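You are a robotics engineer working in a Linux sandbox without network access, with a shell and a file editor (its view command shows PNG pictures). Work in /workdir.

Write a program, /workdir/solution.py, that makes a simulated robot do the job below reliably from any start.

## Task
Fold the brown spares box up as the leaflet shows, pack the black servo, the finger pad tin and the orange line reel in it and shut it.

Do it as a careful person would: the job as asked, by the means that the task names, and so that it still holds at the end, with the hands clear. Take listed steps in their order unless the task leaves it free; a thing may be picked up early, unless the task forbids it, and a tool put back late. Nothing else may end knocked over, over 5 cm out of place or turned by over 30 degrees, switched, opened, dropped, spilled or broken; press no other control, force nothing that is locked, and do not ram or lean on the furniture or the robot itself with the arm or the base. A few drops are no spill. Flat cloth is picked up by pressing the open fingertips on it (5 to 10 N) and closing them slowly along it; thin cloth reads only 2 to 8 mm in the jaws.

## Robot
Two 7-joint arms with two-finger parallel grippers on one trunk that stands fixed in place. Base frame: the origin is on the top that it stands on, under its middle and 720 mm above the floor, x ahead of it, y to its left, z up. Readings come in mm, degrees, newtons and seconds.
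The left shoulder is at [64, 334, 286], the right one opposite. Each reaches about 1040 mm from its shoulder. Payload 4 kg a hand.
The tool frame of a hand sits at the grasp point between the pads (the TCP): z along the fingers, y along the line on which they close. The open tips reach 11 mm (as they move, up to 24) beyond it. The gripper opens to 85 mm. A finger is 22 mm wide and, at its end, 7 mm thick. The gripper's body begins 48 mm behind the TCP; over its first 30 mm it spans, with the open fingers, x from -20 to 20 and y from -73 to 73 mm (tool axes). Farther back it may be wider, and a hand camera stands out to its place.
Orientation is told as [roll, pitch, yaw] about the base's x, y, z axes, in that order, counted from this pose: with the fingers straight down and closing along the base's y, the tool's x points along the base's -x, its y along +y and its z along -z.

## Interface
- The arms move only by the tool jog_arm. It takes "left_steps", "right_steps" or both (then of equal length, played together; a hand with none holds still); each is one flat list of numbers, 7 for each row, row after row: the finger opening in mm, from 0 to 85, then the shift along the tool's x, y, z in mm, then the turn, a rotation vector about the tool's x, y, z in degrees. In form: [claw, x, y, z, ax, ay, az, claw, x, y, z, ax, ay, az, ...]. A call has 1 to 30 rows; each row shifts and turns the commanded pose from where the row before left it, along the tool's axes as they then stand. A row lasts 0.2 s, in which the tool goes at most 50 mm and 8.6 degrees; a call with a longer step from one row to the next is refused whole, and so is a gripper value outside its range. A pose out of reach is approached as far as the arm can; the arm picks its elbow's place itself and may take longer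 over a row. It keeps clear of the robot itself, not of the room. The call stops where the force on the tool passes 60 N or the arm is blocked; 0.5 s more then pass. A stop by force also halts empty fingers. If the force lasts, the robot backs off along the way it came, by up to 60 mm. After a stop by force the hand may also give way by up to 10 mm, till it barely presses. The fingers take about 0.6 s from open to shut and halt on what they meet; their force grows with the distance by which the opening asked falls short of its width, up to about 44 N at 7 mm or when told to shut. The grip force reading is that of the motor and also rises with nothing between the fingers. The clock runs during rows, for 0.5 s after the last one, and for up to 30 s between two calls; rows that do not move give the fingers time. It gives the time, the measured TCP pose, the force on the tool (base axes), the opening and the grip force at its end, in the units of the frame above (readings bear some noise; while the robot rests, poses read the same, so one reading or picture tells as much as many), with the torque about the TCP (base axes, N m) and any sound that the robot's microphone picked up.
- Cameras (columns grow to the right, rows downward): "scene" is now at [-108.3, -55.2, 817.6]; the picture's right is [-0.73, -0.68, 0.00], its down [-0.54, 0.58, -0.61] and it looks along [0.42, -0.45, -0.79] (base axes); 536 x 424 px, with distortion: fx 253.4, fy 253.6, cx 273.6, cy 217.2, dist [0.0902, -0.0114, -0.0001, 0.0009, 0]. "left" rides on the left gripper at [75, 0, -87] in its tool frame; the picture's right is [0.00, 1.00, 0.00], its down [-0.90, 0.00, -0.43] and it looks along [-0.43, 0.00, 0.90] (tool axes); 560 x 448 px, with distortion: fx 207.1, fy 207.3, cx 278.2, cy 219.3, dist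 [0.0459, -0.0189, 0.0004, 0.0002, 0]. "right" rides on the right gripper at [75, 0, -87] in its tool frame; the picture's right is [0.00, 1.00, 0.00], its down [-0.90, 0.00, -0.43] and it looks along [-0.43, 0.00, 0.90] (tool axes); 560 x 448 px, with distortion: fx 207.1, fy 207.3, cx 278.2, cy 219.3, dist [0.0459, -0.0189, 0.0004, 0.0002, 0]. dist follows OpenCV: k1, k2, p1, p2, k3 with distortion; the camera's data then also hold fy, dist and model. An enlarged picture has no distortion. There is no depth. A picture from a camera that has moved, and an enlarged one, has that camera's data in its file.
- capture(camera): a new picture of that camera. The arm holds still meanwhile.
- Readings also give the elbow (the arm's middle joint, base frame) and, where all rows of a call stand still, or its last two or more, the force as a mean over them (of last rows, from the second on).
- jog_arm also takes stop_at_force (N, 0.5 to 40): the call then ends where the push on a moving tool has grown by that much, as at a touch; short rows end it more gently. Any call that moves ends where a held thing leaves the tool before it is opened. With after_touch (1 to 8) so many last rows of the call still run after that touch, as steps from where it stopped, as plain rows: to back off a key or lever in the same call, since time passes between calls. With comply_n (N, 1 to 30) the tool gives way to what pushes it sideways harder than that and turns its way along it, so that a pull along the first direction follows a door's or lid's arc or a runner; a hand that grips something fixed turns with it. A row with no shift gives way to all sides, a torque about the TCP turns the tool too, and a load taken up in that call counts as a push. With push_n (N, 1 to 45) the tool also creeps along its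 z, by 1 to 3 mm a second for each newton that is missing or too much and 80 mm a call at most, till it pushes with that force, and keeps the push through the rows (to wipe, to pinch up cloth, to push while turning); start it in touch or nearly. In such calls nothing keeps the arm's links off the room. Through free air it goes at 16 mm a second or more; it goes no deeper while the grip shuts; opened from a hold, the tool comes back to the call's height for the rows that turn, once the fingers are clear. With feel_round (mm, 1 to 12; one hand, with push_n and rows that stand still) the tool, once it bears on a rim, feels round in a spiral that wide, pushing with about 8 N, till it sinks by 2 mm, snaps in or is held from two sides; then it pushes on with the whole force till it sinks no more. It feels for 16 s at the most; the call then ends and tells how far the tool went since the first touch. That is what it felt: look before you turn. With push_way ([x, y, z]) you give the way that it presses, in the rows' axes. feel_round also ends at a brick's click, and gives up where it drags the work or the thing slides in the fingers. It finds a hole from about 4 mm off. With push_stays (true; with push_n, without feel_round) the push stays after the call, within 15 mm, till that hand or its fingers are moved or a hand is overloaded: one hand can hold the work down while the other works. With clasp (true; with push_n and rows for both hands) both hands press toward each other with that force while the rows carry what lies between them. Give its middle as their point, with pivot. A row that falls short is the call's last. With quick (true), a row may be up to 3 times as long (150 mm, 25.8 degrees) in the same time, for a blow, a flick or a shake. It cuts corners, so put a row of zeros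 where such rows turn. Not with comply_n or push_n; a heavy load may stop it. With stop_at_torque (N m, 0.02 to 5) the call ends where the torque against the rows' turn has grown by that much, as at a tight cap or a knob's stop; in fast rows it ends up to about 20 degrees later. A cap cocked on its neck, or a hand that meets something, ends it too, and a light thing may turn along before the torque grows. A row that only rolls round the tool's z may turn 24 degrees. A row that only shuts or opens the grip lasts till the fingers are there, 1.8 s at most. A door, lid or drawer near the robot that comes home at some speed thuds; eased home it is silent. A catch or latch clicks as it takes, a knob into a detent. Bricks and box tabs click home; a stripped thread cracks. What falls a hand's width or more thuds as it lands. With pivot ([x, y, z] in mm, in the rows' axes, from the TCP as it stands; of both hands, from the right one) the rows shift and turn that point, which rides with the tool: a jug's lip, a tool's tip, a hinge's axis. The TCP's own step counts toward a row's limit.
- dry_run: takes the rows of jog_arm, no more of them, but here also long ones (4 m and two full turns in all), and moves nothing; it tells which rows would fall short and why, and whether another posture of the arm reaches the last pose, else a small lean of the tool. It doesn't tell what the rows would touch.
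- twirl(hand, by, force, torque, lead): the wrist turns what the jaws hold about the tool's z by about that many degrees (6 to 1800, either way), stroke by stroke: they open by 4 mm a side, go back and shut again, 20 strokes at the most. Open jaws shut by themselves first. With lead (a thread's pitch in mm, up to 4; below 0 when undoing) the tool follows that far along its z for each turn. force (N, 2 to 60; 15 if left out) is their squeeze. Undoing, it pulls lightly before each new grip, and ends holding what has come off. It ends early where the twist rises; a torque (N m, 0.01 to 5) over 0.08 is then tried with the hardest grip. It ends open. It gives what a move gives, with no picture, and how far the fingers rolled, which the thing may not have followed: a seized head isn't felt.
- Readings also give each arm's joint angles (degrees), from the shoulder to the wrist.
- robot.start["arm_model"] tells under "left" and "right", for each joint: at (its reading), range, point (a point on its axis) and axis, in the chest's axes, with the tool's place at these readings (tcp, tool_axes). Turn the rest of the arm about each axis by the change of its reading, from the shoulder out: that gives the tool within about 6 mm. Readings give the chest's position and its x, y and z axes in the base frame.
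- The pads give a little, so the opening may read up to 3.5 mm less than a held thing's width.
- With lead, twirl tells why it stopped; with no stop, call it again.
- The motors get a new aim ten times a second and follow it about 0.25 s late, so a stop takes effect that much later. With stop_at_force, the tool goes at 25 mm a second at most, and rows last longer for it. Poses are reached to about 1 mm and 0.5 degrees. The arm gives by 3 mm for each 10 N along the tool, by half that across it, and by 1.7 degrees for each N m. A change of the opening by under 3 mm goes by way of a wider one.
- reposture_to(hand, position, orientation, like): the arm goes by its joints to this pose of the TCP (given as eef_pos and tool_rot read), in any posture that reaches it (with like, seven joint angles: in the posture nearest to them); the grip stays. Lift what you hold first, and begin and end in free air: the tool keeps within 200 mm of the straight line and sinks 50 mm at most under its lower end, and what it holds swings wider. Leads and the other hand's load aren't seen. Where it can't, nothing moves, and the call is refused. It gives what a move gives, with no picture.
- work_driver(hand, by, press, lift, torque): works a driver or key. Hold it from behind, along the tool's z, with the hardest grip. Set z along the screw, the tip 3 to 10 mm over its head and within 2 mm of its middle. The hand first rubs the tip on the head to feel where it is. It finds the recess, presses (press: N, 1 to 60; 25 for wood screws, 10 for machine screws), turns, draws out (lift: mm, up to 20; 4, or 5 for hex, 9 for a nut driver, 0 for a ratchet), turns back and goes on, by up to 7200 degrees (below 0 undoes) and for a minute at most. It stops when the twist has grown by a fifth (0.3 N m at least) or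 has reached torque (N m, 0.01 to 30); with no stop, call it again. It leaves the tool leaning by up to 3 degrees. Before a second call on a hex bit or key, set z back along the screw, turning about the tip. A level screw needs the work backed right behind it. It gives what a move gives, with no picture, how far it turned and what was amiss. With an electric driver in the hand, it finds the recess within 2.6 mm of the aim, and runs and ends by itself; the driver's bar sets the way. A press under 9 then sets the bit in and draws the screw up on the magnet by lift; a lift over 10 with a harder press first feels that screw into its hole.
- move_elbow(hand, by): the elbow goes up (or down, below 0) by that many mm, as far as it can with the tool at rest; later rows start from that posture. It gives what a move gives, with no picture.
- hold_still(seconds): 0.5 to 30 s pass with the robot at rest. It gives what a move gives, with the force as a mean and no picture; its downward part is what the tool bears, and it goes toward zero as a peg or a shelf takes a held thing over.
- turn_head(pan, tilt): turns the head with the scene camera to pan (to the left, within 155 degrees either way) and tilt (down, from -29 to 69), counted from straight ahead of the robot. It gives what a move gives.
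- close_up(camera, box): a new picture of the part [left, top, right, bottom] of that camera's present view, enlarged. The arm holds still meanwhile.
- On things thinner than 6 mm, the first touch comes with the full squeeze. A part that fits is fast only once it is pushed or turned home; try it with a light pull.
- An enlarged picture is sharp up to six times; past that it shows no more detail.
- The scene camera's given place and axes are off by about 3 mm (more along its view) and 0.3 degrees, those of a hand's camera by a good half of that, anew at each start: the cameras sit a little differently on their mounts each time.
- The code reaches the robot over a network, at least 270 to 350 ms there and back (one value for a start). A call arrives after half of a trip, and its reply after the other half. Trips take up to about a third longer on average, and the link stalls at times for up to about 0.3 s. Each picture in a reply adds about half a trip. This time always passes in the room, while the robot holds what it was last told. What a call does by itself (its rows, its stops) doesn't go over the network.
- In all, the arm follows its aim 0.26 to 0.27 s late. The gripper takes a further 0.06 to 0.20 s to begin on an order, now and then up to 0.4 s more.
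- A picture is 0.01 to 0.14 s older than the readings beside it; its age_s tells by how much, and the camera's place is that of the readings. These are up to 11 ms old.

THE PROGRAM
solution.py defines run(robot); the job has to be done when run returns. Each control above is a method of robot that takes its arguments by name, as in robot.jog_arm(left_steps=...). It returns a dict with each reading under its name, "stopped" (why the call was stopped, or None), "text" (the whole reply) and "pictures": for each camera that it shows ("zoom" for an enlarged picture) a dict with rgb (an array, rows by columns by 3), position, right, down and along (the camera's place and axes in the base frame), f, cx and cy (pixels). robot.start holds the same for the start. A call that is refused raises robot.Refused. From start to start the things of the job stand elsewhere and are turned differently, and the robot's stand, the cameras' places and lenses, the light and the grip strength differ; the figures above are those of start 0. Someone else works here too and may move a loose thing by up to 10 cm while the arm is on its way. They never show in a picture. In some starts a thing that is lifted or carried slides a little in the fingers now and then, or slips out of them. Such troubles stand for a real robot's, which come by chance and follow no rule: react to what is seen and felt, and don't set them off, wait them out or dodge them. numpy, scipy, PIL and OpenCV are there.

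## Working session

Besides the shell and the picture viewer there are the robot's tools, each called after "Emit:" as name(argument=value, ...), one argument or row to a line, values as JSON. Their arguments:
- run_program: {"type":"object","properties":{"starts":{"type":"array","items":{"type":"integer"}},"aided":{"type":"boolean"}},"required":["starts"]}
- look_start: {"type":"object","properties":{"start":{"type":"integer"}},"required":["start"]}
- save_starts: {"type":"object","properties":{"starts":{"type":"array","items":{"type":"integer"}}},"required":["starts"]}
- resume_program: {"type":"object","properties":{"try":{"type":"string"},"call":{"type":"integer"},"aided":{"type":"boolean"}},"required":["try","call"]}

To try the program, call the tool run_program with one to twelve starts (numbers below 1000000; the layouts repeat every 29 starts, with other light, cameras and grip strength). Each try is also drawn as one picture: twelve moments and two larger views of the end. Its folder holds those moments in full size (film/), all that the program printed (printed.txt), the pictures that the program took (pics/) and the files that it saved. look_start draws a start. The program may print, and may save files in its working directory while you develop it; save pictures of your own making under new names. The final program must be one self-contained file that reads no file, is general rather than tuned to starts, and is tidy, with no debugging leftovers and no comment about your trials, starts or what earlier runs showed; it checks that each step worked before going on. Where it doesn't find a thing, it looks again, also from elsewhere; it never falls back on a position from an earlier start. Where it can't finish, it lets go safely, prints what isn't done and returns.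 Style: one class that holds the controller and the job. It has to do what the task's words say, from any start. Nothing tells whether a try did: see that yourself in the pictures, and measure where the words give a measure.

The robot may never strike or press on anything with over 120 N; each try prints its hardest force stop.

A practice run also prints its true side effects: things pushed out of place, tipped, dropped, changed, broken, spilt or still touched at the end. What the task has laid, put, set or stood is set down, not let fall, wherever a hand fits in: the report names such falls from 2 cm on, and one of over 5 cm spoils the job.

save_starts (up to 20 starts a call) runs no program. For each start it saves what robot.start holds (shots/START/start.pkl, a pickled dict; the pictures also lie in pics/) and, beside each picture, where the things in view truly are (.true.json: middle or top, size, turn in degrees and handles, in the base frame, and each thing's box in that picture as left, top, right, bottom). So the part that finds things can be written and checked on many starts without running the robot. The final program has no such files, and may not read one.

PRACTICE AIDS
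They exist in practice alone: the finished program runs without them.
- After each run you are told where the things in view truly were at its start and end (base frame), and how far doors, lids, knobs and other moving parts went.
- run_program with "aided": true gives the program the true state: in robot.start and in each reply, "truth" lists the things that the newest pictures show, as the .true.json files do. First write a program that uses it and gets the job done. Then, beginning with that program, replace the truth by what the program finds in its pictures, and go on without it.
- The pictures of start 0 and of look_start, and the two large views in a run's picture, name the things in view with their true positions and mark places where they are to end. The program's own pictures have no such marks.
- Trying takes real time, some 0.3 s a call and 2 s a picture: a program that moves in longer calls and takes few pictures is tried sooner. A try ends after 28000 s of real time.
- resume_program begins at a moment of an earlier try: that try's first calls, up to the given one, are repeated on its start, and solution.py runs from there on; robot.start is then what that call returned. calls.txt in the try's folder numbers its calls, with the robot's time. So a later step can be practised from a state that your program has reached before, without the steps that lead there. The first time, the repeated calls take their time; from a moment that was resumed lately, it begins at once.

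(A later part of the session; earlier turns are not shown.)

```bash
cd /workdir; for s in 104 109 112 108 105 106 102 100; do echo "== $s"; grep -E "setback|^ +in |KEY.*short|^END" runs/076_start$s/log.txt | cut -c1-190 | head -40; done
```

```text
== 104
   in fold
187 425   . setback: the front wall did not stay folded: |  | box [-2. -4.] -0.7  
   in check_grip < check_grip < carry < carry < park < clear_way < slide_to
196 478   . setback: the finger pad tin is not in the hand: |  | box [ 2. -4.] -0.2  
   in check_stop < must_move < pinch_front < roll_front < fold
235 556   . setback: a move ended early (stopped in row 1 (left hand): the force on the tool passed its limit at 60 N (the readings are from after the stop); the commanded pose is now the me
   in slide_to
361 861   . setback: the blank could not be slid to where both hands reach it: | RLW1 FW46 RFE69 
   in fold
440 1047   . setback: the front wall did not stay folded: |  
   in fold
480 1148   . setback: the front wall did not stay folded: |  | box [ 1. -8.] 0.3  
   in fold
527 1281   . setback: the front wall did not stay folded: |  
   in fold
564 1380   . setback: the front wall did not stay folded: |  
   in fold
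602 1480   . setback: the front wall did not stay folded: |  
Not finished, as too many setbacks. Not folded: front wall, right lid wing, left lid wing, lid flap, back wall, lid. Not packed: black servo, finger pad tin, orange line reel.
END 1500.5 cpu 459 ['left back ear'] 
== 109
   in fold
145 340   . setback: the front wall did not stay folded: |  
   in fold
188 444   . setback: the front wall did not stay folded: |  
   in fold
222 534   . setback: the front wall did not stay folded: |  
   in fold
268 645   . setback: the front wall did not stay folded: |  
   in fold
307 748   . setback: the front wall did not stay folded: |  
   in fold
345 853   . setback: the front wall did not stay folded: |  
   in fold
382 948   . setback: the front wall did not stay folded: |  
   in fold
420 1044   . setback: the front wall did not stay folded: |  
Not finished, as too many setbacks. Not folded: front wall, right lid wing, left lid wing, lid flap, back wall, lid. Not packed: black servo, finger pad tin, orange line reel.
END 1061.9 cpu 296 ['left back ear'] 
== 112
51 KEY left hand out of reach, approached as far as the arm can row 14 (row 14: the arm would meet the other arm; short by 9.0 mm and 1.0 degrees)
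54 KEY left hand out of reach, approached as far as the arm can row 1 (row 1: the arm would meet the other arm; short by 9.0 mm and 1.0 degrees)
   in bring < bring < slide < slide < slide_to
56 153   . setback: no free way for the arms: |  
338 KEY left hand out of reach, approached as far as the arm can row 9 (row 9: the arm would meet the robot's body; short by 6.0 mm and 0.0 degrees)
   in must_move < shut_lid < fold
338 851   . setback: a hand did not reach its aim: | BW32 lid8 LF50 
346 KEY left hand out of reach, approached as far as the arm can row 1 (row 1: the arm would meet the robot's body; short by 32.0 mm and 6.0 degrees)
   in slide_to
404 1035   . setback: the blank could not be slid to where both hands reach it: | BW6 lid11 LLW90 LF54 | box [ -1. 261.] -2.1  
   in find_box < find_box < take_up < take_up < shut_lid < fold
431 1117   . setback: the box was not seen: | BW0 lid10 | box [  3. 243.] 0.1  
   in find_box < find_box
444 1152   . setback: the box was not seen: |  | box [  3. 243.] 0.1  
   in find_box < find_box
454 1174   . setback: the box was not seen: |  | box [  3. 243.] 0.1  
   in find_box < find_box
462 1193   . setback: the box was not seen: |  | box [  3. 243.] 0.1  
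   in find_box < find_box
470 1212   . setback: the box was not seen: |  | box [  3. 243.] 0.1  
Not finished, as too many setbacks. Not folded: lid. Not packed: nothing.
END 1232.5 cpu 521 ['back wall'] 
== 108
   in carry < carry < park < clear_way < slide_to
61 169   . setback: the orange line reel was not seen where it was set down: |  
   in bring < bring < carry_to < carry < carry < pack
294 672   . setback: no free way for the arms: |  
   in carry < carry < pack
425 894   . setback: the orange line reel did not stay where it was seen: |  | box [-3. -3.] 0.2  
   in carry < carry < pack
520 1040   . setback: the orange line reel did not stay where it was seen: |  
   in carry < carry < pack
596 1155   . setback: the orange line reel did not stay where it was seen: |  
   in carry < carry < pack
664 1255   . setback: the orange line reel did not stay where it was seen: |  | box [-3. -4.] 0.0  
END 1471.3 cpu 219 ['lid'] 
== 105
104 KEY left hand out of reach, approached as far as the arm can row 13 (row 13: the arm would meet the other arm; short by 6.0 mm and 3.0 degrees)
   in must_move < sweep_ear < fold
104 267   . setback: a hand did not reach its aim: | LS82 LBE84 
105 KEY left hand out of reach, approached as far as the arm can row 1 (row 1: the arm would meet the other arm; short by 10.0 mm and 0.0 degrees)
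   in lift_off
106 270   . setback: the hands could not be lifted clear: |  
111 KEY right hand out of reach, approached as far as the arm can row 9 (row 9: the arm would meet the other arm; short by 11.0 mm and 3.0 degrees)
114 KEY right hand out of reach, approached as far as the arm can row 2 (row 2: the arm would meet the other arm; short by 31.0 mm and 2.0 degrees)
117 KEY right hand out of reach, approached as far as the arm can row 7 (row 7: the arm would meet the other arm; short by 20.0 mm and 7.0 degrees)
120 KEY right hand out of reach, approached as far as the arm can row 1 (row 1: the arm would meet the other arm; short by 15.0 mm and 7.0 degrees)
   in bring < bring < carry < carry < park < clear_way < slide_to
122 306   . setback: no free way for the arms: |  
127 KEY right hand out of reach, approached as far as the arm can row 4 (row 4: the arm would meet the other arm; short by 4.0 mm and 3.0 degrees)
130 KEY right hand out of reach, approached as far as the arm can row 1 (row 1: the arm would meet the other arm; short by 20.0 mm and 6.0 degrees)
133 KEY right hand out of reach, approached as far as the arm can row 5 (row 5: the arm would meet the other arm; short by 33.0 mm and 2.0 degrees)
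136 KEY right hand out of reach, approached as far as the arm can row 1 (row 1: the arm would meet the other arm; short by 38.0 mm and 2.0 degrees)
   in bring < bring < carry < carry < park < clear_way < slide_to
138 336   . setback: no free way for the arms: |  
   in 
147 349   . setback: no place was found where both hands reach the card: |  
   in check_grip < check_grip < carry < carry < park < clear_way < slide_to
256 652   . setback: the black servo is not in the hand: |  
END 983.4 cpu 218 ['lid'] 
== 106
   in take_up < take_up < sweep_ear < fold
89 233   . setback: the hands cannot both reach the left back ear: | LBE-68 | box [2. 6.] 0.6  
107 KEY left hand out of reach, approached as far as the arm can row 1 (row 1: the arm would meet the other arm; short by 18.0 mm and 0.0 degrees)
   in must_move < sweep_ear < fold
107 286   . setback: a hand did not reach its aim: | LBE-58 
108 KEY left hand out of reach, approached as far as the arm can row 1 (row 1: the arm would meet the other arm; short by 9.0 mm and 0.0 degrees)
109 KEY left hand out of reach, approached as far as the arm can row 4 (row 4: the arm would meet the other arm; short by 11.0 mm and 0.0 degrees)
   in lift_off
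109 288   . setback: the hands could not be lifted clear: |  
END 790.1 cpu 179 ['lid'] 
== 102
   in carry < carry < park < clear_way < slide_to
23 69   . setback: the fingers did not get round the finger pad tin: |  
290 KEY left hand out of reach, approached as far as the arm can row 18 (row 18: the arm would meet the other arm; short by 14.0 mm and 1.0 degrees)
   in must_move < crease_back < fold
290 671   . setback: a hand did not reach its aim: | lid-4 RLW99 LF53 
   in check_stop < bring < bring < slide < slide < slide_to
297 689   . setback: a move ended early (stopped in row 7 (left hand): the arm was blocked (upper arm on something outside); the commanded pose is now the measured one): | BW15 lid-3 RLW97 
END 870.5 cpu 137 ['lid'] 
== 100
   in check_grip < check_grip < carry < carry < pack
260 611   . setback: the finger pad tin is not in the hand: |  
   in shut_lid < fold
330 755   . setback: the flap did not go in behind the front wall: | BW86 lid83 LF91 
END 892.0 cpu 156 ['lid'] 
```

```bash
cd /workdir; grep -n -E "^[0-9]+ [0-9]+ +\. " runs/076_start109/log.txt | awk '$1+0>=0' | sed -n '/done left back ear/,$p' | cut -c1-200 | head -70
```

```text
64:109 265   . done left back ear: | LS84 
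69:117 280   . down: r tip[ -14.8 -217.5    0.9] e[1 1 3] F[0 1 8] l tip[-15.6  80.6   3.8] e[ 1 -8 22] F[ 0  3 33] |  
70:118 282   . push: r tip[ -13.4 -211.5    0.8] e[ 4 -8  3] F[ -1 -16   5] l tip[-15.6  80.6   3.8] e[ 1 -6 24] F[-1  8 38] |  
71:119 285   . pried: r tip[ -13.5 -199.8   33. ] e[ 4 -6  3] F[  1 -12   6] l tip[-15.6  80.8   3.8] e[ 1 -6 24] F[-2  8 40] | IW26 WT15 
72:120 292   . lifted: r tip[ -15.6 -163.2   64.1] e[0 1 2] F[ 1 -3  1] l tip[-15.6  80.8   3.8] e[ 2 -7 23] F[ 1  6 37] | WT36 FW22 
73:121 296   . under 191.1: r tip[ -14.3 -202.9    4.7] e[ 1 -1  2] F[ 0 -5  2] l tip[-15.6  80.7   3.8] e[ 2 -7 23] F[ 1  6 37] | IW14 WT18 FW2 
74:122 299   . upright: r tip[ -14.9 -155.8   35.1] e[ 1 -2  1] F[-1 -7  3] l tip[-15.6  80.7   3.8] e[ 2 -7 23] F[ 0  5 36] | IW24 WT59 FW17 
75:123 303   . rolled: r tip[-15.9 -68.4  66.8] e[0 0 1] F[ 0 -1  2] l tip[-15.6  80.6   3.8] e[ 2 -7 23] F[ 1  5 37] | RFE96 IW20 WT52 FW91 LFE97 
76:124 308   . opened: r tip[-15.5 -97.1  45.5] e[0 2 2] F[1 3 5] w64.5/2.4 l tip[-15.6  80.5   3.8] e[ 2 -7 23] F[ 0  5 36] | RFE89 IW58 WT57 FW85 LFE89 
77:127 313   . astride: r tip[-14.4 -86.    6.3] e[1 1 0] F[0 2 2] w33.0/1.1 | IW95 FW88 RS87 LS87 
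78:130 317   . pinched 9.9: r tip[-13.8 -93.5   8.5] e[ 1 -1  2] F[-1 -7  0] | IW121 FW90 | box [-1. -0.] 0.5 1 
79:131 318   . rocked 11.5: r tip[-14.1 -93.5   6.7] e[1 1 0] F[ 0 -2 -8] |  
80:132 319   . rocked 9.3: r tip[-14.8 -93.    9.7] e[0 1 3] F[ 0 -6  1] | WT60 | box [-1. -0.] 0.5 1 
81:133 320   . let go: r tip[-14.2 -90.7  11.4] e[1 2 2] F[-1  2  1] w44.7/1.1 | IW102 WT47 FW88 
83:136 327   . top: r tip[-14.8 -90.6  60.8] e[0 0 0] F[ 0 -1  1] | RFE84 IW75 WT34 FW42 RS85 LFE83 LS84 | box [-2. -7.] 0.5  
86:145 340   . done front wall: | IW66 WT32 
88:145 340   . setback: the front wall did not stay folded: |  
96:164 399   . upright: r tip[ -15.4 -124.5   40.9] e[0 0 2] F[-1 -1  1] l tip[-14.1  83.3   3.7] e[ 1 -6 27] F[-1  7 39] | RFE86 FW71 LFE86 
97:165 403   . rolled: r tip[-16.2 -67.5  62.7] e[-1  0  0] F[ 0 -1  0] l tip[-14.1  83.1   3.7] e[ 1 -6 27] F[ 0  8 39] | RFE84 IW74 WT34 FW58 LFE84 
98:166 408   . opened: r tip[-16.5 -99.5  45.7] e[-1 -1  2] F[0 1 1] w64.4/0.1 l tip[-14.   82.7   3.8] e[ 2 -7 27] F[ 0  7 39] | IW46 WT21 FW22 
99:169 412   . astride: r tip[-14.8 -86.4   8.3] e[0 0 2] F[0 0 2] w33.1/0.2 | IW89 WT36 FW4 
100:172 417   . pinched 0.0: r tip[-13.6 -91.2   8.4] e[1 1 1] F[-1  1  0] | IW86 WT38 FW12 
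101:173 418   . rocked 0.0: r tip[-12.6 -92.4   8.7] e[2 1 1] F[-1  1  0] | FW6 RS83 
102:174 419   . rocked 0.0: r tip[-14.3 -93.5   7.5] e[1 0 0] F[0 0 1] | FW12 
103:175 421   . let go: r tip[-13.4 -93.7  11. ] e[2 0 2] F[-1  0  1] w44.6/0.3 | IW71 WT30 FW2 
104:179 429   . top: r tip[-17.7 -92.8  44.6] e[ 0 -1  2] F[0 0 0] | IW64 FW17 
107:188 444   . done front wall: |  
109:188 444   . setback: the front wall did not stay folded: |  
114:198 487   . upright: r tip[ -16.8 -125.9   38.9] e[-2 -1  0] F[ 0 -1  2] l tip[-14.3  80.8   3.6] e[ 1 -8 27] F[ 0  9 44] | RFE90 IW93 WT44 FW26 LFE90 
115:199 491   . rolled: r tip[-17.2 -69.8  63.2] e[-2 -2  0] F[1 0 0] l tip[-14.2  80.5   3.7] e[ 1 -9 27] F[-1  8 43] | RFE84 IW66 WT32 FW28 LFE84 LS82 
116:200 496   . opened: r tip[-16.  -98.5  45.5] e[-1  0  2] F[0 1 9] w65.1/1.3 l tip[-14.2  80.3   3.7] e[ 1 -9 27] F[ 0  8 43] | IW77 WT26 FW0 
117:203 500   . astride: r tip[-17.2 -87.4   5.4] e[-2 -1 -1] F[0 2 4] w33.1/0.0 | IW84 WT33 
118:206 505   . pinched 0.0: r tip[-17.2 -93.9   5.2] e[-2 -2 -2] F[ 0  0 -1] | IW66 WT31 FW11 
119:207 506   . rocked 0.0: r tip[-17.  -95.2   5.9] e[-2 -2 -1] F[0 0 0] | IW63 WT29 FW8 
120:208 507   . rocked 0.0: r tip[-16.6 -94.1   6.2] e[-2 -1 -1] F[ 0  0 -1] | FW13 
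121:209 509   . let go: r tip[-15.9 -94.5   8.2] e[-1  0 -1] F[-1  1  1] w43.8/0.0 | IW56 WT25 FW8 
122:213 518   . top: r tip[-19.2 -93.8  43. ] e[-1 -1  0] F[ 0 -1  0] | FW13 
125:222 534   . done front wall: |  
127:222 534   . setback: the front wall did not stay folded: |  
135:243 593   . upright: r tip[  -0.1 -124.6   39.2] e[0 0 0] F[ 1 -1  2] l tip[13.2 82.8  2.8] e[-1 -7 28] F[-1  6 37] | RFE90 IW93 WT44 FW26 LFE90 
136:244 597   . rolled: r tip[  0.1 -68.2  62.5] e[ 0 -1  0] F[0 0 0] l tip[13.2 82.7  2.8] e[-1 -7 28] F[ 0  4 37] | RFE84 IW66 WT32 FW24 LFE84 
137:245 602   . opened: r tip[  0.5 -98.4  45.6] e[1 0 2] F[1 1 8] w65.4/1.8 l tip[13.2 82.6  2.8] e[-1 -7 28] F[-1  5 36] | IW75 WT27 FW0 
138:248 608   . astride: r tip[ -1.7 -83.9   5.3] e[-1  2 -1] F[0 4 7] w36.8/5.4 | IW128 WT48 
139:251 612   . pinched 0.0: r tip[ -1.4 -91.9   4.7] e[-1  0 -2] F[0 0 2] | WT50 FW8 
141:253 614   . rocked 0.0: r tip[ -0.2 -92.4   8. ] e[0 1 1] F[0 1 2] | WT48 FW10 
142:254 616   . rocked 0.0: r tip[ -0.1 -92.4   8.6] e[0 1 1] F[ 1 -1  1] | RFE86 LFE86 LS80 
143:255 617   . let go: r tip[  0.7 -92.2   9.7] e[1 0 1] F[1 1 0] w43.6/0.0 | WT46 FW8 | box [  3. -19.] 0.3  
144:259 626   . top: r tip[ -2.1 -90.8  45.5] e[1 0 2] F[1 0 0] | RFE84 IW76 WT31 FW14 LFE84 | box [  3. -20.] 0.3  
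147:268 645   . done front wall: |  
149:268 645   . setback: the front wall did not stay folded: |  
155:282 700   . upright: r tip[   1.1 -123.5   41.5] e[1 1 2] F[ 0 -1  0] l tip[16.8 81.6  2.1] e[ 3 -7 28] F[-5  9 42] | RFE89 IW98 WT39 FW26 LFE89 | box [-1. -4.] 0.0  
156:283 703   . rolled: r tip[  1.7 -67.   65.1] e[2 1 2] F[1 1 0] l tip[17.  81.3  2.1] e[ 3 -8 28] F[-4  7 41] | RFE84 IW76 WT32 FW24 LFE84 | box [-1. -4.] 0.0  
157:284 708   . opened: r tip[  0.9 -97.1  46. ] e[1 2 3] F[0 0 1] w64.7/0.1 l tip[17.2 81.1  2.1] e[ 3 -8 28] F[-5  6 41] | IW84 FW20 | box [-1. -4.] 0.0  
158:287 713   . astride: r tip[  0.  -85.4   9.2] e[0 1 3] F[0 0 5] w33.2/1.2 | IW132 WT51 FW12 
159:290 718   . pinched 0.2: r tip[  1.  -90.4   9.5] e[1 2 2] F[ 0  0 -1] | IW78 WT31 RS81 
160:291 719   . rocked 0.2: r tip[  0.6 -90.1   9.4] e[1 3 2] F[0 0 0] | FW10 
161:292 720   . rocked 0.2: r tip[  1.1 -91.2  10.2] e[1 2 3] F[ 1 -1  0] | FW13 
162:293 722   . let go: r tip[  0.4 -89.2  11.6] e[0 2 2] F[0 1 0] w44.3/0.2 | IW66 WT25 FW10 
163:297 731   . top: r tip[ -2.  -87.7  46.3] e[1 2 3] F[-1  0  0] | FW13 
167:307 748   . done front wall: |  
169:307 748   . setback: the front wall did not stay folded: |  
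175:321 806   . upright: r tip[   0.4 -124.6   40.9] e[1 0 2] F[0 0 0] l tip[15.5 82.3  2.2] e[ 2 -7 28] F[-1  6 34] | RFE88 IW98 WT39 FW24 LFE88 | box [-2. -4.] -0.2  
176:322 810   . rolled: r tip[ -2.  -68.2  64.5] e[-2 -1  2] F[ 0 -1  0] l tip[15.5 82.1  2.2] e[ 2 -7 28] F[ 0  5 34] | RFE84 IW78 WT32 LFE84 | box [-2. -4.] -0.2  
177:323 815   . opened: r tip[ -0.4 -99.   44.6] e[0 0 1] F[ 0 -1  1] w65.0/0.4 l tip[15.5 82.   2.2] e[ 2 -7 28] F[-1  6 33] | IW84 FW21 | box [-2. -5.] -0.2  
178:326 819   . astride: r tip[ -0.3 -87.4   8.9] e[ 0 -1  3] F[1 0 5] w33.3/1.0 | IW132 WT51 FW9 | box [-2. -5.] -0.2  
179:329 824   . pinched 0.0: r tip[ -1.1 -93.1   8.5] e[-1 -1  1] F[1 0 1] | IW92 WT32 FW12 | box [-2. -5.] -0.2  
180:330 825   . rocked 0.0: r tip[ -0.3 -94.    8.9] e[ 0 -1  2] F[1 0 1] | IW89 FW5 | box [-2. -5.] -0.2  
181:331 827   . rocked 0.0: r tip[ -1.5 -93.3   7.5] e[-1  0  0] F[ 0 -1  0] | IW79 FW13 | box [-2. -5.] -0.2  
182:332 828   . let go: r tip[ -0.8 -94.1  10.2] e[-1 -1  1] F[0 0 0] w44.3/0.1 | IW64 WT24 FW8 | box [-2. -5.] -0.2  
183:336 837   . top: r tip[ -3.9 -91.   44.6] e[-1  1  2] F[1 0 1] | FW13 | box [-2. -5.] -0.2  
```

```bash
cd /workdir; grep -E "^[0-9]+ [0-9]+ +\. " runs/076_start104/log.txt | awk '$1>=160 && $1<=240' | cut -c1-200 | head -60; echo; for s in 100 101 102 103 105 106 107 108 110 112; do echo "== $s"; grep -E "^[0-9]+ [0-9]+ +\. " runs/076_start$s/log.txt | grep -B3 -A3 "lifted" | grep -E "pried|lifted|under|upright|rolled" | cut -c1-170; done
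```

```text
160 364   . pried: r tip[  -1.5 -199.4   32.4] e[ 0 -9  4] F[ -2 -14   6] l tip[-1.7 82.9  4.4] e[ 1  2 16] F[ 0  8 33] | IW25 WT16 
161 371   . lifted: r tip[  -1.7 -166.    64.8] e[-1 -3  3] F[ 0 -3  2] l tip[-1.6 82.9  4.4] e[ 1  0 18] F[ 0  6 38] | WT21 FW30 
162 375   . under 193.3: r tip[  -0.4 -204.7    4.1] e[ 0 -4  2] F[-1 -5  1] l tip[-1.5 82.9  4.4] e[ 1  0 18] F[-2  4 37] | IW10 WT7 FW10 
163 378   . upright: r tip[  -1.7 -159.    35.7] e[-1 -6  3] F[-1 -8  3] l tip[-1.5 82.9  4.4] e[ 1  0 18] F[-1  5 38] | IW41 WT24 FW24 
164 383   . rolled: r tip[ -1.8 -69.6  68.8] e[-1 -2  4] F[ 0 -3  3] l tip[-1.5 82.9  4.4] e[ 1  0 18] F[-2  4 37] | WT29 FW92 RFE102 LFE104 RS83 
165 387   . opened: r tip[ -0.8 -97.9  45.7] e[0 2 5] F[1 0 4] w64.2/1.5 l tip[-1.5 82.7  4.4] e[ 1  0 18] F[-2  5 38] | IW67 WT47 FW86 RFE89 LFE89 
168 392   . astride: r tip[ -0.2 -81.9   7.1] e[1 5 3] F[0 6 4] w35.0/4.0 | IW106 WT38 FW89 RS85 
171 396   . pinched 24.6: r tip[ -1.2 -92.5   5.9] e[-1  0  0] F[ 1  1 -1] | IW117 WT41 | box [ 0. -7.] 0.0 1 
172 397   . rocked 14.3: r tip[ -1.4 -95.4   6.6] e[-1 -2  1] F[ 0 -4 -1] | IW124 WT50 RS87 LS87 | box [-1. -4.] 0.0 1 
173 399   . rocked 9.0: r tip[ -1.1 -96.4   8.1] e[-1 -3  3] F[ 0 -6 -1] | IW121 WT58 FW91 | box [ 0. -4.] 0.0 1 
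174 400   . let go: r tip[ -0.2 -95.2  10.2] e[0 1 3] F[1 2 0] w45.2/1.4 | IW106 WT42 FW88 | box [-0. -6.] 0.0  
178 410   . top: r tip[ -1.3 -94.5  52.2] e[ 5  3 17] F[-5  4 33] | IW90 WT32 FW52 RS90 LS90 | box [-0. -8.] 0.0  
187 425   . done front wall: | IW69 WT28 RFE84 LFE87 RS85 LS85 | box [-2. -4.] -0.7  
187 425   . setback: the front wall did not stay folded: |  | box [-2. -4.] -0.7  
196 478   . setback: the finger pad tin is not in the hand: |  | box [ 2. -4.] -0.2  
213 505   . set down: r tip[ -28.6 -407.4    6.6] e[0 0 0] F[-1  0  0] |  
233 551   . upright: r tip[  -1.7 -123.    38.2] e[-2  1 -1] F[ 1 -1 -1] l tip[ 1.7 82.4  3.1] e[-1 -4 17] F[ 1  2 36] | FW74 RFE87 
234 555   . rolled: r tip[ -1.5 -77.7  65.9] e[ -1 -10   4] F[ -1 -14   3] l tip[ 1.5 83.   4. ] e[-1 -4 18] F[ 0  4 39] | IW55 WT21 FW121 RFE160 LFE160 RS48 LS48 BW9 | box [3. 0.] 0.3 8 
235 556   . setback: a move ended early (stopped in row 1 (left hand): the force on the tool passed its limit at 60 N (the readings are from after the stop); the commanded pose is now the measured one

== 100
147 357   . pried: r tip[   0.7 -200.3   32.2] e[-1 -8  1] F[  0 -15   7] l tip[14.3 80.8  1.9] e[ 2 10 15] F[-2  7 38] | WT17 IW22 
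148 364   . lifted: r tip[   1.5 -165.9   62.6] e[ 1 -3  0] F[ 0 -4  0] l tip[14.2 80.8  1.9] e[ 3  8 15] F[ 1  6 38] | FW22 WT36 
149 368   . under 192.9: r tip[   0.5 -204.4    5.2] e[ 0 -3  1] F[ 1 -5  2] l tip[14.3 80.7  1.9] e[ 3  8 15] F[ 1  4 38] | FW4 WT17 IW10 
150 371   . upright: r tip[   0.1 -157.3   36. ] e[-1 -4  1] F[ 1 -8  3] l tip[14.2 80.7  1.9] e[ 3  8 15] F[ 1  4 38] | FW20 WT52 IW21 
151 375   . rolled: r tip[ -0.4 -68.5  67.2] e[-1  0  2] F[ 1 -3  3] l tip[14.2 80.7  1.9] e[ 3  8 15] F[ 1  4 39] | RFE96 FW91 IW19 LFE95 
== 101
153 362   . pried: r tip[ -14.9 -201.3   32.4] e[  0 -10  10] F[ -1 -14   5] l tip[-14.7  82.1   6.8] e[-11   0  29] F[ 1  8 27] | IW19 WT21 
154 369   . lifted: r tip[ -13.6 -166.8   62.2] e[ 1 -3  2] F[ 0 -3  0] l tip[-14.7  82.    6.8] e[-10  -3  30] F[ 2  4 28] | WT39 FW23 
155 373   . under 193.2: r tip[ -15.2 -205.9    3.3] e[ 0 -3  3] F[-1 -2  1] l tip[-14.7  81.9   6.8] e[-10  -3  30] F[ 2  4 28] | IW6 WT16 FW7 
156 376   . upright: r tip[ -14.  -158.5   34.9] e[ 1 -4  4] F[ 1 -5  1] l tip[-14.8  81.9   6.8] e[-10  -4  30] F[ 1  4 28] | IW16 WT52 FW21 
157 380   . rolled: r tip[-14.7 -70.   65.7] e[ 0 -1  3] F[ 0 -3  3] l tip[-14.8  81.8   6.8] e[-10  -4  30] F[ 1  4 28] | LFE97 WT55 FW91 RFE98 
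== 102
165 384   . pried: r tip[  -0.8 -199.    31.4] e[ -2 -10   9] F[  1 -14   6] l tip[-0.2 80.6  4.7] e[-10  -2  30] F[ 0  6 35] | IW19 WT19 
166 391   . lifted: r tip[  -0.4 -163.8   61.3] e[-1 -2  1] F[-1 -2  1] l tip[-0.2 80.6  4.7] e[-10  -3  30] F[ 2  5 36] | WT41 FW21 
167 395   . under 192.9: r tip[  -0.2 -202.6    3.4] e[-1 -3  3] F[ 0 -2  1] l tip[-0.2 80.4  4.7] e[-10  -3  30] F[ 2  6 35] | IW6 WT18 FW6 
168 398   . upright: r tip[  -0.  -155.9   34.7] e[-1 -4  4] F[ 1 -5  2] l tip[-0.2 80.3  4.7] e[-10  -4  30] F[ 1  6 36] | IW16 WT53 FW21 
169 403   . rolled: r tip[ -0.4 -68.   65.3] e[ 0 -2  2] F[-1 -2  2] l tip[-0.2 80.3  4.7] e[-10  -4  30] F[ 1  6 36] | WT55 LFE101 FW91 RFE98 
== 103
122 298   . pried: r tip[   2.3 -200.7   30.4] e[  1 -10   0] F[  1 -16   8] l tip[14.6 79.3  2.3] e[ 2  6 15] F[ 0  8 39] | WT16 IW22 
123 304   . lifted: r tip[   1.2 -165.6   63.4] e[ 1 -3  1] F[ 0 -4  2] l tip[14.6 79.3  2.3] e[ 2  4 14] F[ 2  6 36] | FW20 WT38 
124 308   . under 193.6: r tip[   1.8 -204.3    3.7] e[ 1 -4  0] F[ 0 -5  2] l tip[14.5 79.2  2.3] e[ 2  4 14] F[ 2  5 37] | FW3 WT16 IW9 
125 311   . upright: r tip[   1.  -158.1   34.9] e[ 1 -6  1] F[-2 -9  3] l tip[14.5 79.2  2.3] e[ 2  4 14] F[ 1  5 36] | FW19 WT49 IW22 
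126 316   . rolled: r tip[  0.9 -70.1  67. ] e[ 1 -2  2] F[-1 -3  3] l tip[14.5 79.1  2.3] e[ 2  4 14] F[ 2  5 37] | RFE94 FW91 IW19 LFE94 
== 105
106 270   . setback: the hands could not be lifted clear: |  
179 471   . pried: r tip[   0.3 -201.9   31. ] e[ 2 -9  3] F[  2 -15   6] l tip[16.6 80.1  2.8] e[-3 -3 20] F[ 2  7 38] | IW20 WT17 | box [-4. -1.] -0.1  
180 478   . lifted: r tip[  -0.7 -165.7   61.5] e[ 0 -2  0] F[ 0 -3  0] l tip[16.5 80.1  2.9] e[-5 -4 21] F[ 0  5 37] | WT43 FW19 | box [-4. -1.] -0.1  
181 482   . under 192.7: r tip[   0.  -204.8    2.8] e[ 1 -2  1] F[ 0 -4  2] l tip[16.5 79.9  2.9] e[-5 -4 21] F[ 1  4 36] | IW8 WT20 FW2 | box [-4. -1.] -0.1  
182 485   . upright: r tip[   0.  -157.7   34.8] e[ 1 -3  2] F[ 0 -7  2] l tip[16.5 79.9  2.9] e[-5 -4 21] F[ 1  4 36] | IW18 WT58 FW18 | box [-4. -1.] -0.1  
183 490   . rolled: r tip[ -1.1 -68.4  65.3] e[-1  0  0] F[ 0 -2  1] l tip[16.5 79.9  2.9] e[-5 -4 21] F[ 1  4 36] | LFE93 IW16 FW91 RFE94 | box [-4. -1.] -0.1  
== 106
109 288   . setback: the hands could not be lifted clear: |  
137 370   . pried: r tip[ -14.3 -200.3   31.9] e[ 2 -7  3] F[  0 -14   6] l tip[-15.5  81.7   3.8] e[-1 -4 20] F[ 3  9 37] | WT17 IW22 
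138 377   . lifted: r tip[ -14.9 -165.1   62.6] e[ 1 -2  1] F[ 0 -3  1] l tip[-15.5  81.7   3.8] e[-3 -7 22] F[-3  4 39] | FW21 WT38 
139 381   . under 192.8: r tip[ -14.8 -204.3    3.6] e[ 1 -2  1] F[-2 -4  2] l tip[-15.4  81.7   3.8] e[-3 -7 22] F[-1  4 38] | FW5 WT16 IW9 
140 384   . upright: r tip[ -15.  -157.8   35.7] e[ 0 -4  3] F[-2 -9  3] l tip[-15.4  81.7   3.8] e[-3 -7 22] F[-1  5 38] | FW20 WT50 IW21 
141 389   . rolled: r tip[-15.  -68.8  66.8] e[0 0 1] F[ 1 -4  2] l tip[-15.4  81.7   3.8] e[-3 -7 22] F[ 0  4 38] | RFE95 LFE95 FW91 WT52 IW19 
== 107
136 320   . pried: r tip[   1.4 -199.1   31.3] e[ 0 -8  0] F[  1 -14   5] l tip[13.5 81.7  2.4] e[ 2  9 14] F[ 0  6 40] | WT19 IW19 
137 327   . lifted: r tip[   0.7 -164.9   63.2] e[ 0 -3  1] F[-1 -3  1] l tip[13.5 81.5  2.4] e[ 1  8 13] F[ 0  6 40] | FW24 WT36 
138 331   . under 193.4: r tip[   1.  -203.3    3.2] e[ 1 -4  0] F[-1 -6  2] l tip[13.6 81.5  2.4] e[ 1  8 13] F[ 1  6 39] | FW4 WT17 IW8 
139 334   . upright: r tip[  -0.7 -156.3   34.7] e[-1 -5  0] F[ 0 -9  4] l tip[13.5 81.4  2.4] e[ 1  8 13] F[ 0  6 40] | FW21 WT51 IW18 
140 338   . rolled: r tip[  0.  -70.   66.7] e[ 0 -3  2] F[-1 -4  2] l tip[13.5 81.4  2.4] e[ 1  8 13] F[ 2  6 39] | RFE95 FW91 IW16 LFE96 
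== 108
194 443   . pried: r tip[ -15.1 -199.6   31.6] e[  0 -12   7] F[  0 -14   6] l tip[-0.2 82.1  3. ] e[-4 -3 20] F[-2  7 38] | WT18 IW21 
195 450   . lifted: r tip[ -14.5 -164.9   61.6] e[ 0 -3  1] F[ 0 -4  2] l tip[-0.2 82.1  3.2] e[-2 -5 20] F[ 0  5 39] | FW22 WT36 
196 454   . under 192.9: r tip[ -13.5 -203.3    2.3] e[ 1 -4  1] F[ 0 -4  1] l tip[-0.1 82.   3.2] e[-2 -5 20] F[ 0  4 38] | FW6 WT16 IW8 
197 457   . upright: r tip[ -13.6 -157.3   33.2] e[ 1 -6  1] F[-2 -6  3] l tip[-0.2 81.9  3.2] e[-2 -5 20] F[ 1  4 38] | FW21 WT49 IW20 
198 461   . rolled: r tip[-14.2 -69.4  65.2] e[ 1 -3  2] F[ 0 -3  3] l tip[-0.2 81.9  3.2] e[-2 -5 20] F[ 1  5 37] | RFE98 FW91 WT53 LFE97 
== 110
141 335   . pried: r tip[  -1.8 -202.2   27.9] e[ -2 -11  -3] F[  0 -16   6] l tip[14.6 79.7  2.1] e[ 5  7 16] F[ 3  6 37] | IW19 WT15 
142 341   . lifted: r tip[  -0.9 -165.3   59.8] e[-1 -3 -2] F[ 0 -3  1] l tip[14.6 79.7  2. ] e[ 3  6 16] F[ 0  6 38] | IW21 WT48 FW14 
143 345   . under 194.1: r tip[  -1.4 -204.9    0.8] e[-2 -5 -2] F[ 1 -7  4] l tip[14.7 79.6  2. ] e[ 3  6 16] F[-1  6 39] | IW7 WT20 FW0 
144 348   . upright: r tip[  -1.8 -156.1   31.1] e[-2 -4 -3] F[ 1 -6  2] l tip[14.7 79.6  2. ] e[ 3  6 16] F[-1  6 39] | IW18 WT71 FW10 
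145 353   . rolled: r tip[ -0.9 -69.1  61.5] e[-1 -1 -3] F[ 1 -2  3] l tip[14.7 79.5  2. ] e[ 3  6 16] F[-2  6 38] | RFE97 IW15 WT61 FW91 LFE97 
== 112
169 441   . pried: l tip[  -0.3 -199.3   32.2] e[-1 -8  4] F[  0 -14   6] r tip[-0.3 80.6  3.3] e[ 3 -7 25] F[ 1  8 38] | IW22 WT17 
170 448   . lifted: l tip[  -0.7 -163.2   63.1] e[-1 -1  1] F[ 1 -3  0] r tip[-0.3 80.6  3.3] e[ 2 -9 26] F[-1  4 38] | WT40 FW20 
171 452   . under 192.4: l tip[  -0.6 -203.     3.2] e[-1 -2  1] F[-1 -3  1] r tip[-0.2 80.5  3.3] e[ 2 -9 26] F[ 1  6 38] | IW9 WT18 FW4 
172 455   . upright: l tip[  -0.9 -155.8   35. ] e[-1 -3  2] F[ 0 -7  3] r tip[-0.2 80.5  3.3] e[ 2 -9 26] F[ 2  5 37] | IW21 WT62 FW14 
173 460   . rolled: l tip[  0.1 -66.4  65.3] e[0 1 0] F[ 0 -1  1] r tip[-0.3 80.5  3.3] e[ 2 -9 26] F[ 0  5 38] | RFE95 IW17 WT57 FW91 
```

```bash
cd /workdir; for s in 100 101 102 103 105 106 107 108 110 112; do echo "== $s"; grep -E "^[0-9]+ [0-9]+ +\. " runs/076_start$s/log.txt | grep -A12 " rolled" | grep -E "opened|astride|pinched|rocked|let go|top" | sed -E 's/ [lr] tip\[[^]]*\] e\[[^]]*\] F\[[^]]*\] \|/ |/2' | cut -c1-150; done; cat dev/devjob.py | sed -n 1,200p | grep -n "def ang" -A25
```

```text
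== 100
152 380   . opened: r tip[  0.6 -97.5  42.7] e[0 3 3] F[-1  3  4] w65.1/2.0 l tip[14.2 80.6  2. ] e[ 3  8 15] F[ 1  3 39] | RS90 RFE92 FW86 WT90 IW23 
155 384   . astride: r tip[  0.1 -85.2   4.9] e[0 3 2] F[1 2 3] w33.0/1.4 | RFE90 FW88 WT92 IW61 
158 389   . pinched 9.5: r tip[  0.4 -95.2   5.8] e[ 0 -3  0] F[ 0 -6  4] | RS88 FW90 WT70 IW110 
159 390   . rocked 11.5: r tip[  0.3 -94.7   5.7] e[0 0 0] F[-1  2  4] |  
160 391   . rocked 9.4: r tip[  0.4 -93.1   6.2] e[0 0 0] F[ 0 -5  2] | WT77 IW103 
161 393   . let go: r tip[  1.  -92.5   8.3] e[1 1 0] F[ 0 -1 -1] w44.3/0.0 | IW101 
165 403   . top: r tip[  1.  -91.2  53.3] e[-1  9 26] F[ 1  4 30] | WT87 IW92 
== 101
158 385   . opened: r tip[-14.  -98.6  44. ] e[1 1 4] F[1 1 5] w65.1/2.2 l tip[-14.8  81.7   6.8] e[-10  -4  30] F[ 1  3 27] | LFE89 IW23 WT89 FW83 RF
162 391   . astride: r tip[-14.7 -87.8   3.9] e[ 0 -1  1] F[1 3 2] w32.9/1.6 | IW55 WT96 FW88 | box [-0. -6.] -0.4  
165 395   . pinched 19.7: r tip[-15.3 -95.9   6.9] e[ 0 -3  2] F[ 0 -5  2] | IW89 WT79 RS88 LS88 | box [-1. -8.] -0.4 1 
166 396   . rocked 10.7: r tip[-14.5 -96.9   4.8] e[ 0 -1  0] F[-1  2 -2] | IW110 WT70 FW90 | box [ 0. -4.] -0.4 1 
167 398   . rocked 9.4: r tip[-15.  -97.    8.4] e[ 0 -2  3] F[ 0 -2  2] | IW104 WT76 | box [ 0. -3.] -0.4 1 
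168 399   . let go: r tip[-15.1 -98.3   7.6] e[ 0 -1  0] F[0 0 0] w44.4/0.0 | IW102 
172 409   . top: r tip[-14.7 -98.   52.3] e[ 0 -7 19] F[ 0 -3 28] | LFE91 IW97 WT82 RFE91 click, click
== 102
170 407   . opened: r tip[ -0.1 -95.7  41.3] e[0 0 2] F[-1  2  5] w64.0/1.8 l tip[-0.3 80.2  4.7] e[-10  -4  30] F[ 1  6 34] | IW25 WT90 LFE89 FW85 RF
173 412   . astride: r tip[ -0.1 -82.6   3.7] e[0 1 1] F[0 2 3] w33.6/1.3 | IW54 WT97 FW88 
176 416   . pinched 9.1: r tip[ -1.6 -93.2   5.2] e[-2 -3  0] F[-1 -4  0] | IW110 WT70 FW90 LS88 RS88 
177 418   . rocked 11.2: r tip[ -1.1 -93.6   5.4] e[-1 -1  0] F[ 0  2 -2] |  
178 420   . rocked 9.7: r tip[ -1.3 -93.9   7.5] e[-1 -3  3] F[ 0 -4  3] | IW103 WT77 | box [-1. -1.] -0.3 1 
179 421   . let go: r tip[ -0.8 -94.5   7.3] e[-1 -1  0] F[0 0 0] w44.1/0.1 | IW101 
183 432   . top: r tip[ -0.6 -93.9  52.5] e[ 1 -7 20] F[-1  3 30] | IW94 WT86 click, click
== 103
127 320   . opened: r tip[  1.5 -98.8  42.4] e[1 1 3] F[1 2 5] w65.5/2.8 l tip[14.4 79.   2.3] e[ 2  4 14] F[ 2  5 37] | RFE90 RS89 FW86 WT89 IW23 LS8
130 326   . astride: r tip[  1.7 -86.5   6.3] e[1 0 4] F[1 3 3] w33.2/1.6 | FW89 WT97 IW58 
133 330   . pinched 22.1: r tip[  0.7 -93.8   6.1] e[ 1 -2  1] F[ 1 -2  1] | WT85 IW80 | box [ 0. -7.] -0.9 1 
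134 331   . rocked 13.0: r tip[  0.8 -96.6   4. ] e[ 1 -4 -1] F[ 0 -4  0] | WT70 IW106 | box [ 0. -5.] -0.9  
135 333   . rocked 10.2: r tip[ -0.  -95.7   5.8] e[ 0 -3  1] F[-1 -6  3] | WT73 IW108 | box [-0. -2.] -0.9 1 
136 334   . let go: r tip[  0.6 -98.    8.2] e[ 1 -2  1] F[0 0 0] w43.7/0.0 | WT77 IW102 
140 344   . top: r tip[  1.1 -95.8  51.1] e[ 0  6 20] F[ 2  0 29] | WT88 IW91 
== 105
184 494   . opened: r tip[ -0.4 -98.9  44.5] e[0 1 2] F[1 2 9] w65.9/3.0 l tip[16.5 79.9  2.9] e[-5 -4 21] F[-1  4 37] | LFE89 IW31 RS90 WT84 FW81 RFE
187 499   . astride: r tip[ -0.7 -86.    5.1] e[0 1 0] F[0 1 2] w33.0/0.7 | IW58 WT96 FW89 | box [-4. -1.] -0.1  
190 504   . pinched 15.7: r tip[  0.7 -94.8   6.3] e[ 1 -2  0] F[ 0 -3  3] | IW99 RS88 WT73 | box [-3. -5.] 0.9  
191 505   . rocked 12.0: r tip[  0.7 -95.    6.6] e[1 0 1] F[ 0 -2  2] | IW109 WT70 | box [-3. -4.] 0.9  
192 507   . rocked 10.1: r tip[ -0.1 -95.2   6.4] e[ 0 -2  0] F[ 0 -7  4] | IW103 WT78 
193 509   . let go: r tip[ -0.4 -95.5   7.5] e[ 0  0 -1] F[0 0 1] w43.6/0.0 | IW101 | box [-4. -3.] -0.1  
197 518   . top: r tip[ -0.5 -94.3  53.3] e[ 2  0 11] F[-2  0 29] | IW90 WT90 | box [-4. -3.] -0.1  
== 106
142 394   . opened: r tip[-14.8 -98.1  44. ] e[1 1 1] F[-1  3  5] w65.0/2.8 l tip[-15.4  81.5   3.8] e[-3 -7 22] F[-1  4 39] | RS87 LS87 RFE89 LFE89 F
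145 398   . astride: r tip[-16.  -86.5   5.3] e[-1  0  0] F[0 2 1] w34.2/1.2 | RS90 LS90 FW89 WT94 IW60 
148 402   . pinched 9.2: r tip[-15.9 -95.6   6.5] e[-1 -3  0] F[ 0 -5  3] | RS88 LS88 WT72 IW109 
149 404   . rocked 11.1: r tip[-15.  -95.2   6.6] e[ 0 -1  1] F[-1  1  0] |  
150 405   . rocked 10.1: r tip[-14.7 -95.2   7.1] e[ 0 -2  1] F[ 0 -8  4] | WT76 IW104 
151 406   . let go: r tip[-15.1 -95.1   8.3] e[0 0 0] F[-1  0  0] w44.5/0.1 | IW102 
155 416   . top: r tip[-15.1 -94.8  53.3] e[ 2 -1 11] F[ 0  2 31] | WT87 IW92 
== 107
141 343   . opened: r tip[  0.9 -96.6  44.7] e[0 2 5] F[1 2 4] w64.9/3.3 l tip[13.4 81.3  2.4] e[ 1  8 13] F[ 0  6 39] | RS89 RFE89 FW83 WT86 IW24 LFE
144 348   . astride: r tip[  0.3 -86.3   4.5] e[0 0 2] F[-1  2  2] w34.0/1.4 | FW89 WT97 IW59 
147 352   . pinched 9.2: r tip[  0.3 -95.3   4.9] e[ 0 -5  0] F[ 0 -4  2] | WT72 IW108 
148 353   . rocked 11.6: r tip[  0.6 -95.5   4.4] e[ 0 -3 -1] F[-1  2  1] |  
149 354   . rocked 9.5: r tip[ -1.  -92.5   7.8] e[-1 -1  2] F[ 1 -4  2] | WT78 IW102 | box [-1.  1.] 0.3 1 
150 356   . let go: r tip[ -0.1 -93.3   8.4] e[ 0 -1  1] F[ 0 -1  0] w44.2/0.0 | IW100 
154 366   . top: r tip[ -0.7 -92.8  52.3] e[-3  7 22] F[-1 -2 28] | RFE91 WT86 IW93 LFE91 
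== 108
199 466   . opened: r tip[-14.8 -97.4  41.3] e[1 0 1] F[0 2 5] w65.3/2.5 l tip[-0.3 81.8  3.2] e[-2 -5 20] F[ 1  4 37] | RS90 RFE89 FW84 WT89 IW25 LFE
202 471   . astride: r tip[-14.4 -85.1   2.6] e[1 0 0] F[1 3 2] w33.9/1.8 | FW89 WT96 IW57 
205 475   . pinched 9.2: r tip[-13.7 -96.2   3.2] e[ 1 -5 -1] F[ 0 -4 -1] | RS88 WT72 IW109 LS88 
206 476   . rocked 11.2: r tip[-13.6 -95.1   3.4] e[ 1 -2 -1] F[-2 -1  0] |  
207 478   . rocked 8.9: r tip[-13.9 -95.1   5.1] e[ 1 -3  1] F[ 0 -4  2] | WT78 IW102 | box [ 2. -2.] -0.1 1 
208 479   . let go: r tip[-14.1 -96.7   6.1] e[ 1 -2  0] F[0 0 0] w44.5/0.0 |  
212 488   . top: r tip[-13.9 -95.7  51.2] e[ 6 -4 16] F[ 1 -1 31] | WT89 IW90 
== 110
146 358   . opened: r tip[ -1.4 -97.5  41.3] e[-2  2  2] F[-1  1  7] w65.6/2.5 l tip[14.7 79.4  2. ] e[ 3  6 16] F[-1  6 38] | RS90 RFE89 IW28 WT87 FW
149 362   . astride: r tip[ -2.7 -86.7   2.4] e[-3  0  0] F[0 2 5] w33.1/0.9 | IW63 WT93 FW89 
152 367   . pinched 10.8: r tip[ -3.1 -95.1   2.7] e[-3 -4 -1] F[ 1 -7  9] | RS88 IW109 WT70 LS88 
153 369   . rocked 11.6: r tip[ -2.1 -95.3   2.1] e[-2 -2 -2] F[-1  1  0] | WT72 
154 370   . rocked 9.6: r tip[ -2.7 -94.1   3.6] e[-3 -2 -1] F[ 0 -5  3] | IW106 WT74 
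155 371   . let go: r tip[ -2.2 -95.1   4.9] e[-2 -1 -2] F[1 0 1] w44.6/0.0 | IW104 
159 381   . top: r tip[ -1.2 -94.   51.2] e[-3  6 19] F[-2 -4 32] | RFE91 IW92 WT87 LFE91 
== 112
174 464   . opened: l tip[ -0.7 -98.1  44.3] e[-1  0  1] F[-1 -1  4] w64.3/1.3 r tip[-0.3 80.3  3.3] e[ 2 -9 26] F[ 0  5 37] | RFE91 IW22 WT91 FW88 LF
177 469   . astride: l tip[ -0.  -84.9   6. ] e[0 1 0] F[0 2 5] w33.2/1.8 | IW57 WT97 LFE90 
180 474   . pinched 22.6: l tip[  0.1 -91.7   7. ] e[0 0 0] F[ 0 -2  3] | IW80 WT84 | box [ 2. -5.] -0.0  
181 476   . rocked 14.9: l tip[ -0.7 -94.2   6.9] e[-1 -2  0] F[ 0 -3  2] | IW102 WT72 
182 477   . rocked 12.6: l tip[ -0.5 -94.3   7.6] e[ 0 -2  1] F[ 1 -6  5] | IW108 WT69 FW91 LS88 
183 478   . rocked 11.6: l tip[ -0.9 -93.9   6.5] e[-1 -1  0] F[0 0 4] |  
184 480   . rocked 9.4: l tip[ -0.8 -93.9   7.9] e[-1 -2  1] F[ 1 -7  4] | IW104 WT76 | box [ 1. -1.] -0.0 1 
185 481   . let go: l tip[ -0.5 -93.9   8.5] e[ 0  0 -1] F[0 0 0] w44.5/0.1 | IW101 WT78 
189 490   . top: l tip[  0.2 -92.7  54.1] e[-3  0 12] F[ 1  4 32] | IW92 WT87 FW89 
145:    def ang(self):
146-        now = {k: round(v['now']) for k, v in self.T.items() if 'now' in v}; was = getattr(self, 'was', {})
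147-        ch = {k: v for k, v in now.items() if abs(v - was.get(k, 0)) > (1 if 'lid' not in k else 0)}; self.was = {**was, **ch}
148-        return ' '.join(f"{SHORT(k)}{v}" for k, v in ch.items())
149-
150-    def note(self, tag, *hands):
151-        if self.place is None or self.fake and 'setback' not in tag: return print(self.ncall, tag) if 'setback' in tag else None
152-        o, B = self.place; to, tB = getattr(self, 'tp', self.place)
153-        s = f"{self.reply['time']:.0f}   . {tag}:"
154-        for h in hands[:getattr(self, 'nh', 2)]:
155-            p, R = self.pose(h); tip = p + self.reach(np.clip(self.reply[h + '_gripper_width'], 0, 85)) * R[:, 2]
156-            s += f" {h[0]} tip{(tip - o) @ B} e{np.round((p - self.aim[h].p) @ B).astype(int)} F{np.round(self.force(h) @ B).astype(int)}"
157-            if self.aim[h].width: s += f" w{self.reply[h + '_gripper_width']}/{self.reply[h + '_grip_force']}"
158-        tilt = self.T.get('box', {}).get('tilt')
159-        print(self.ncall, s, '|', self.ang(), *(['| box', np.round((to - o) @ B)[:2], round(np.degrees(np.arcsin((B.T @ tB)[1, 0])), 1), tilt or ''] if np.linalg.norm(to - o) > 4 or abs((B.T @ tB)[1, 0]) > .025 or tilt else []), self.reply.get('heard') or '')
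160-
161-    @staticmethod
162-    def reach(width):
163-        return np.sqrt(57.5 ** 2 - (width / 2 - 5.5) ** 2) - 33
164-
165-    def attempt(self, action):
166-        def loud():
167-            try: action()
168-            except (Setback, self.robot.Refused):
169-                print('   in', ' < '.join(f.name for f in traceback.extract_tb(__import__('sys').exc_info()[2])[:1:-1])); self.fails = getattr(self, 'fails', 0) + (.4 if isinstance(__import__('sys').exc_info()[1], Lost) else 1); raise
170-        if getattr(self, 'fails', 0) >= MOST_FAILS and action == self.work: return 'too many setbacks'
```

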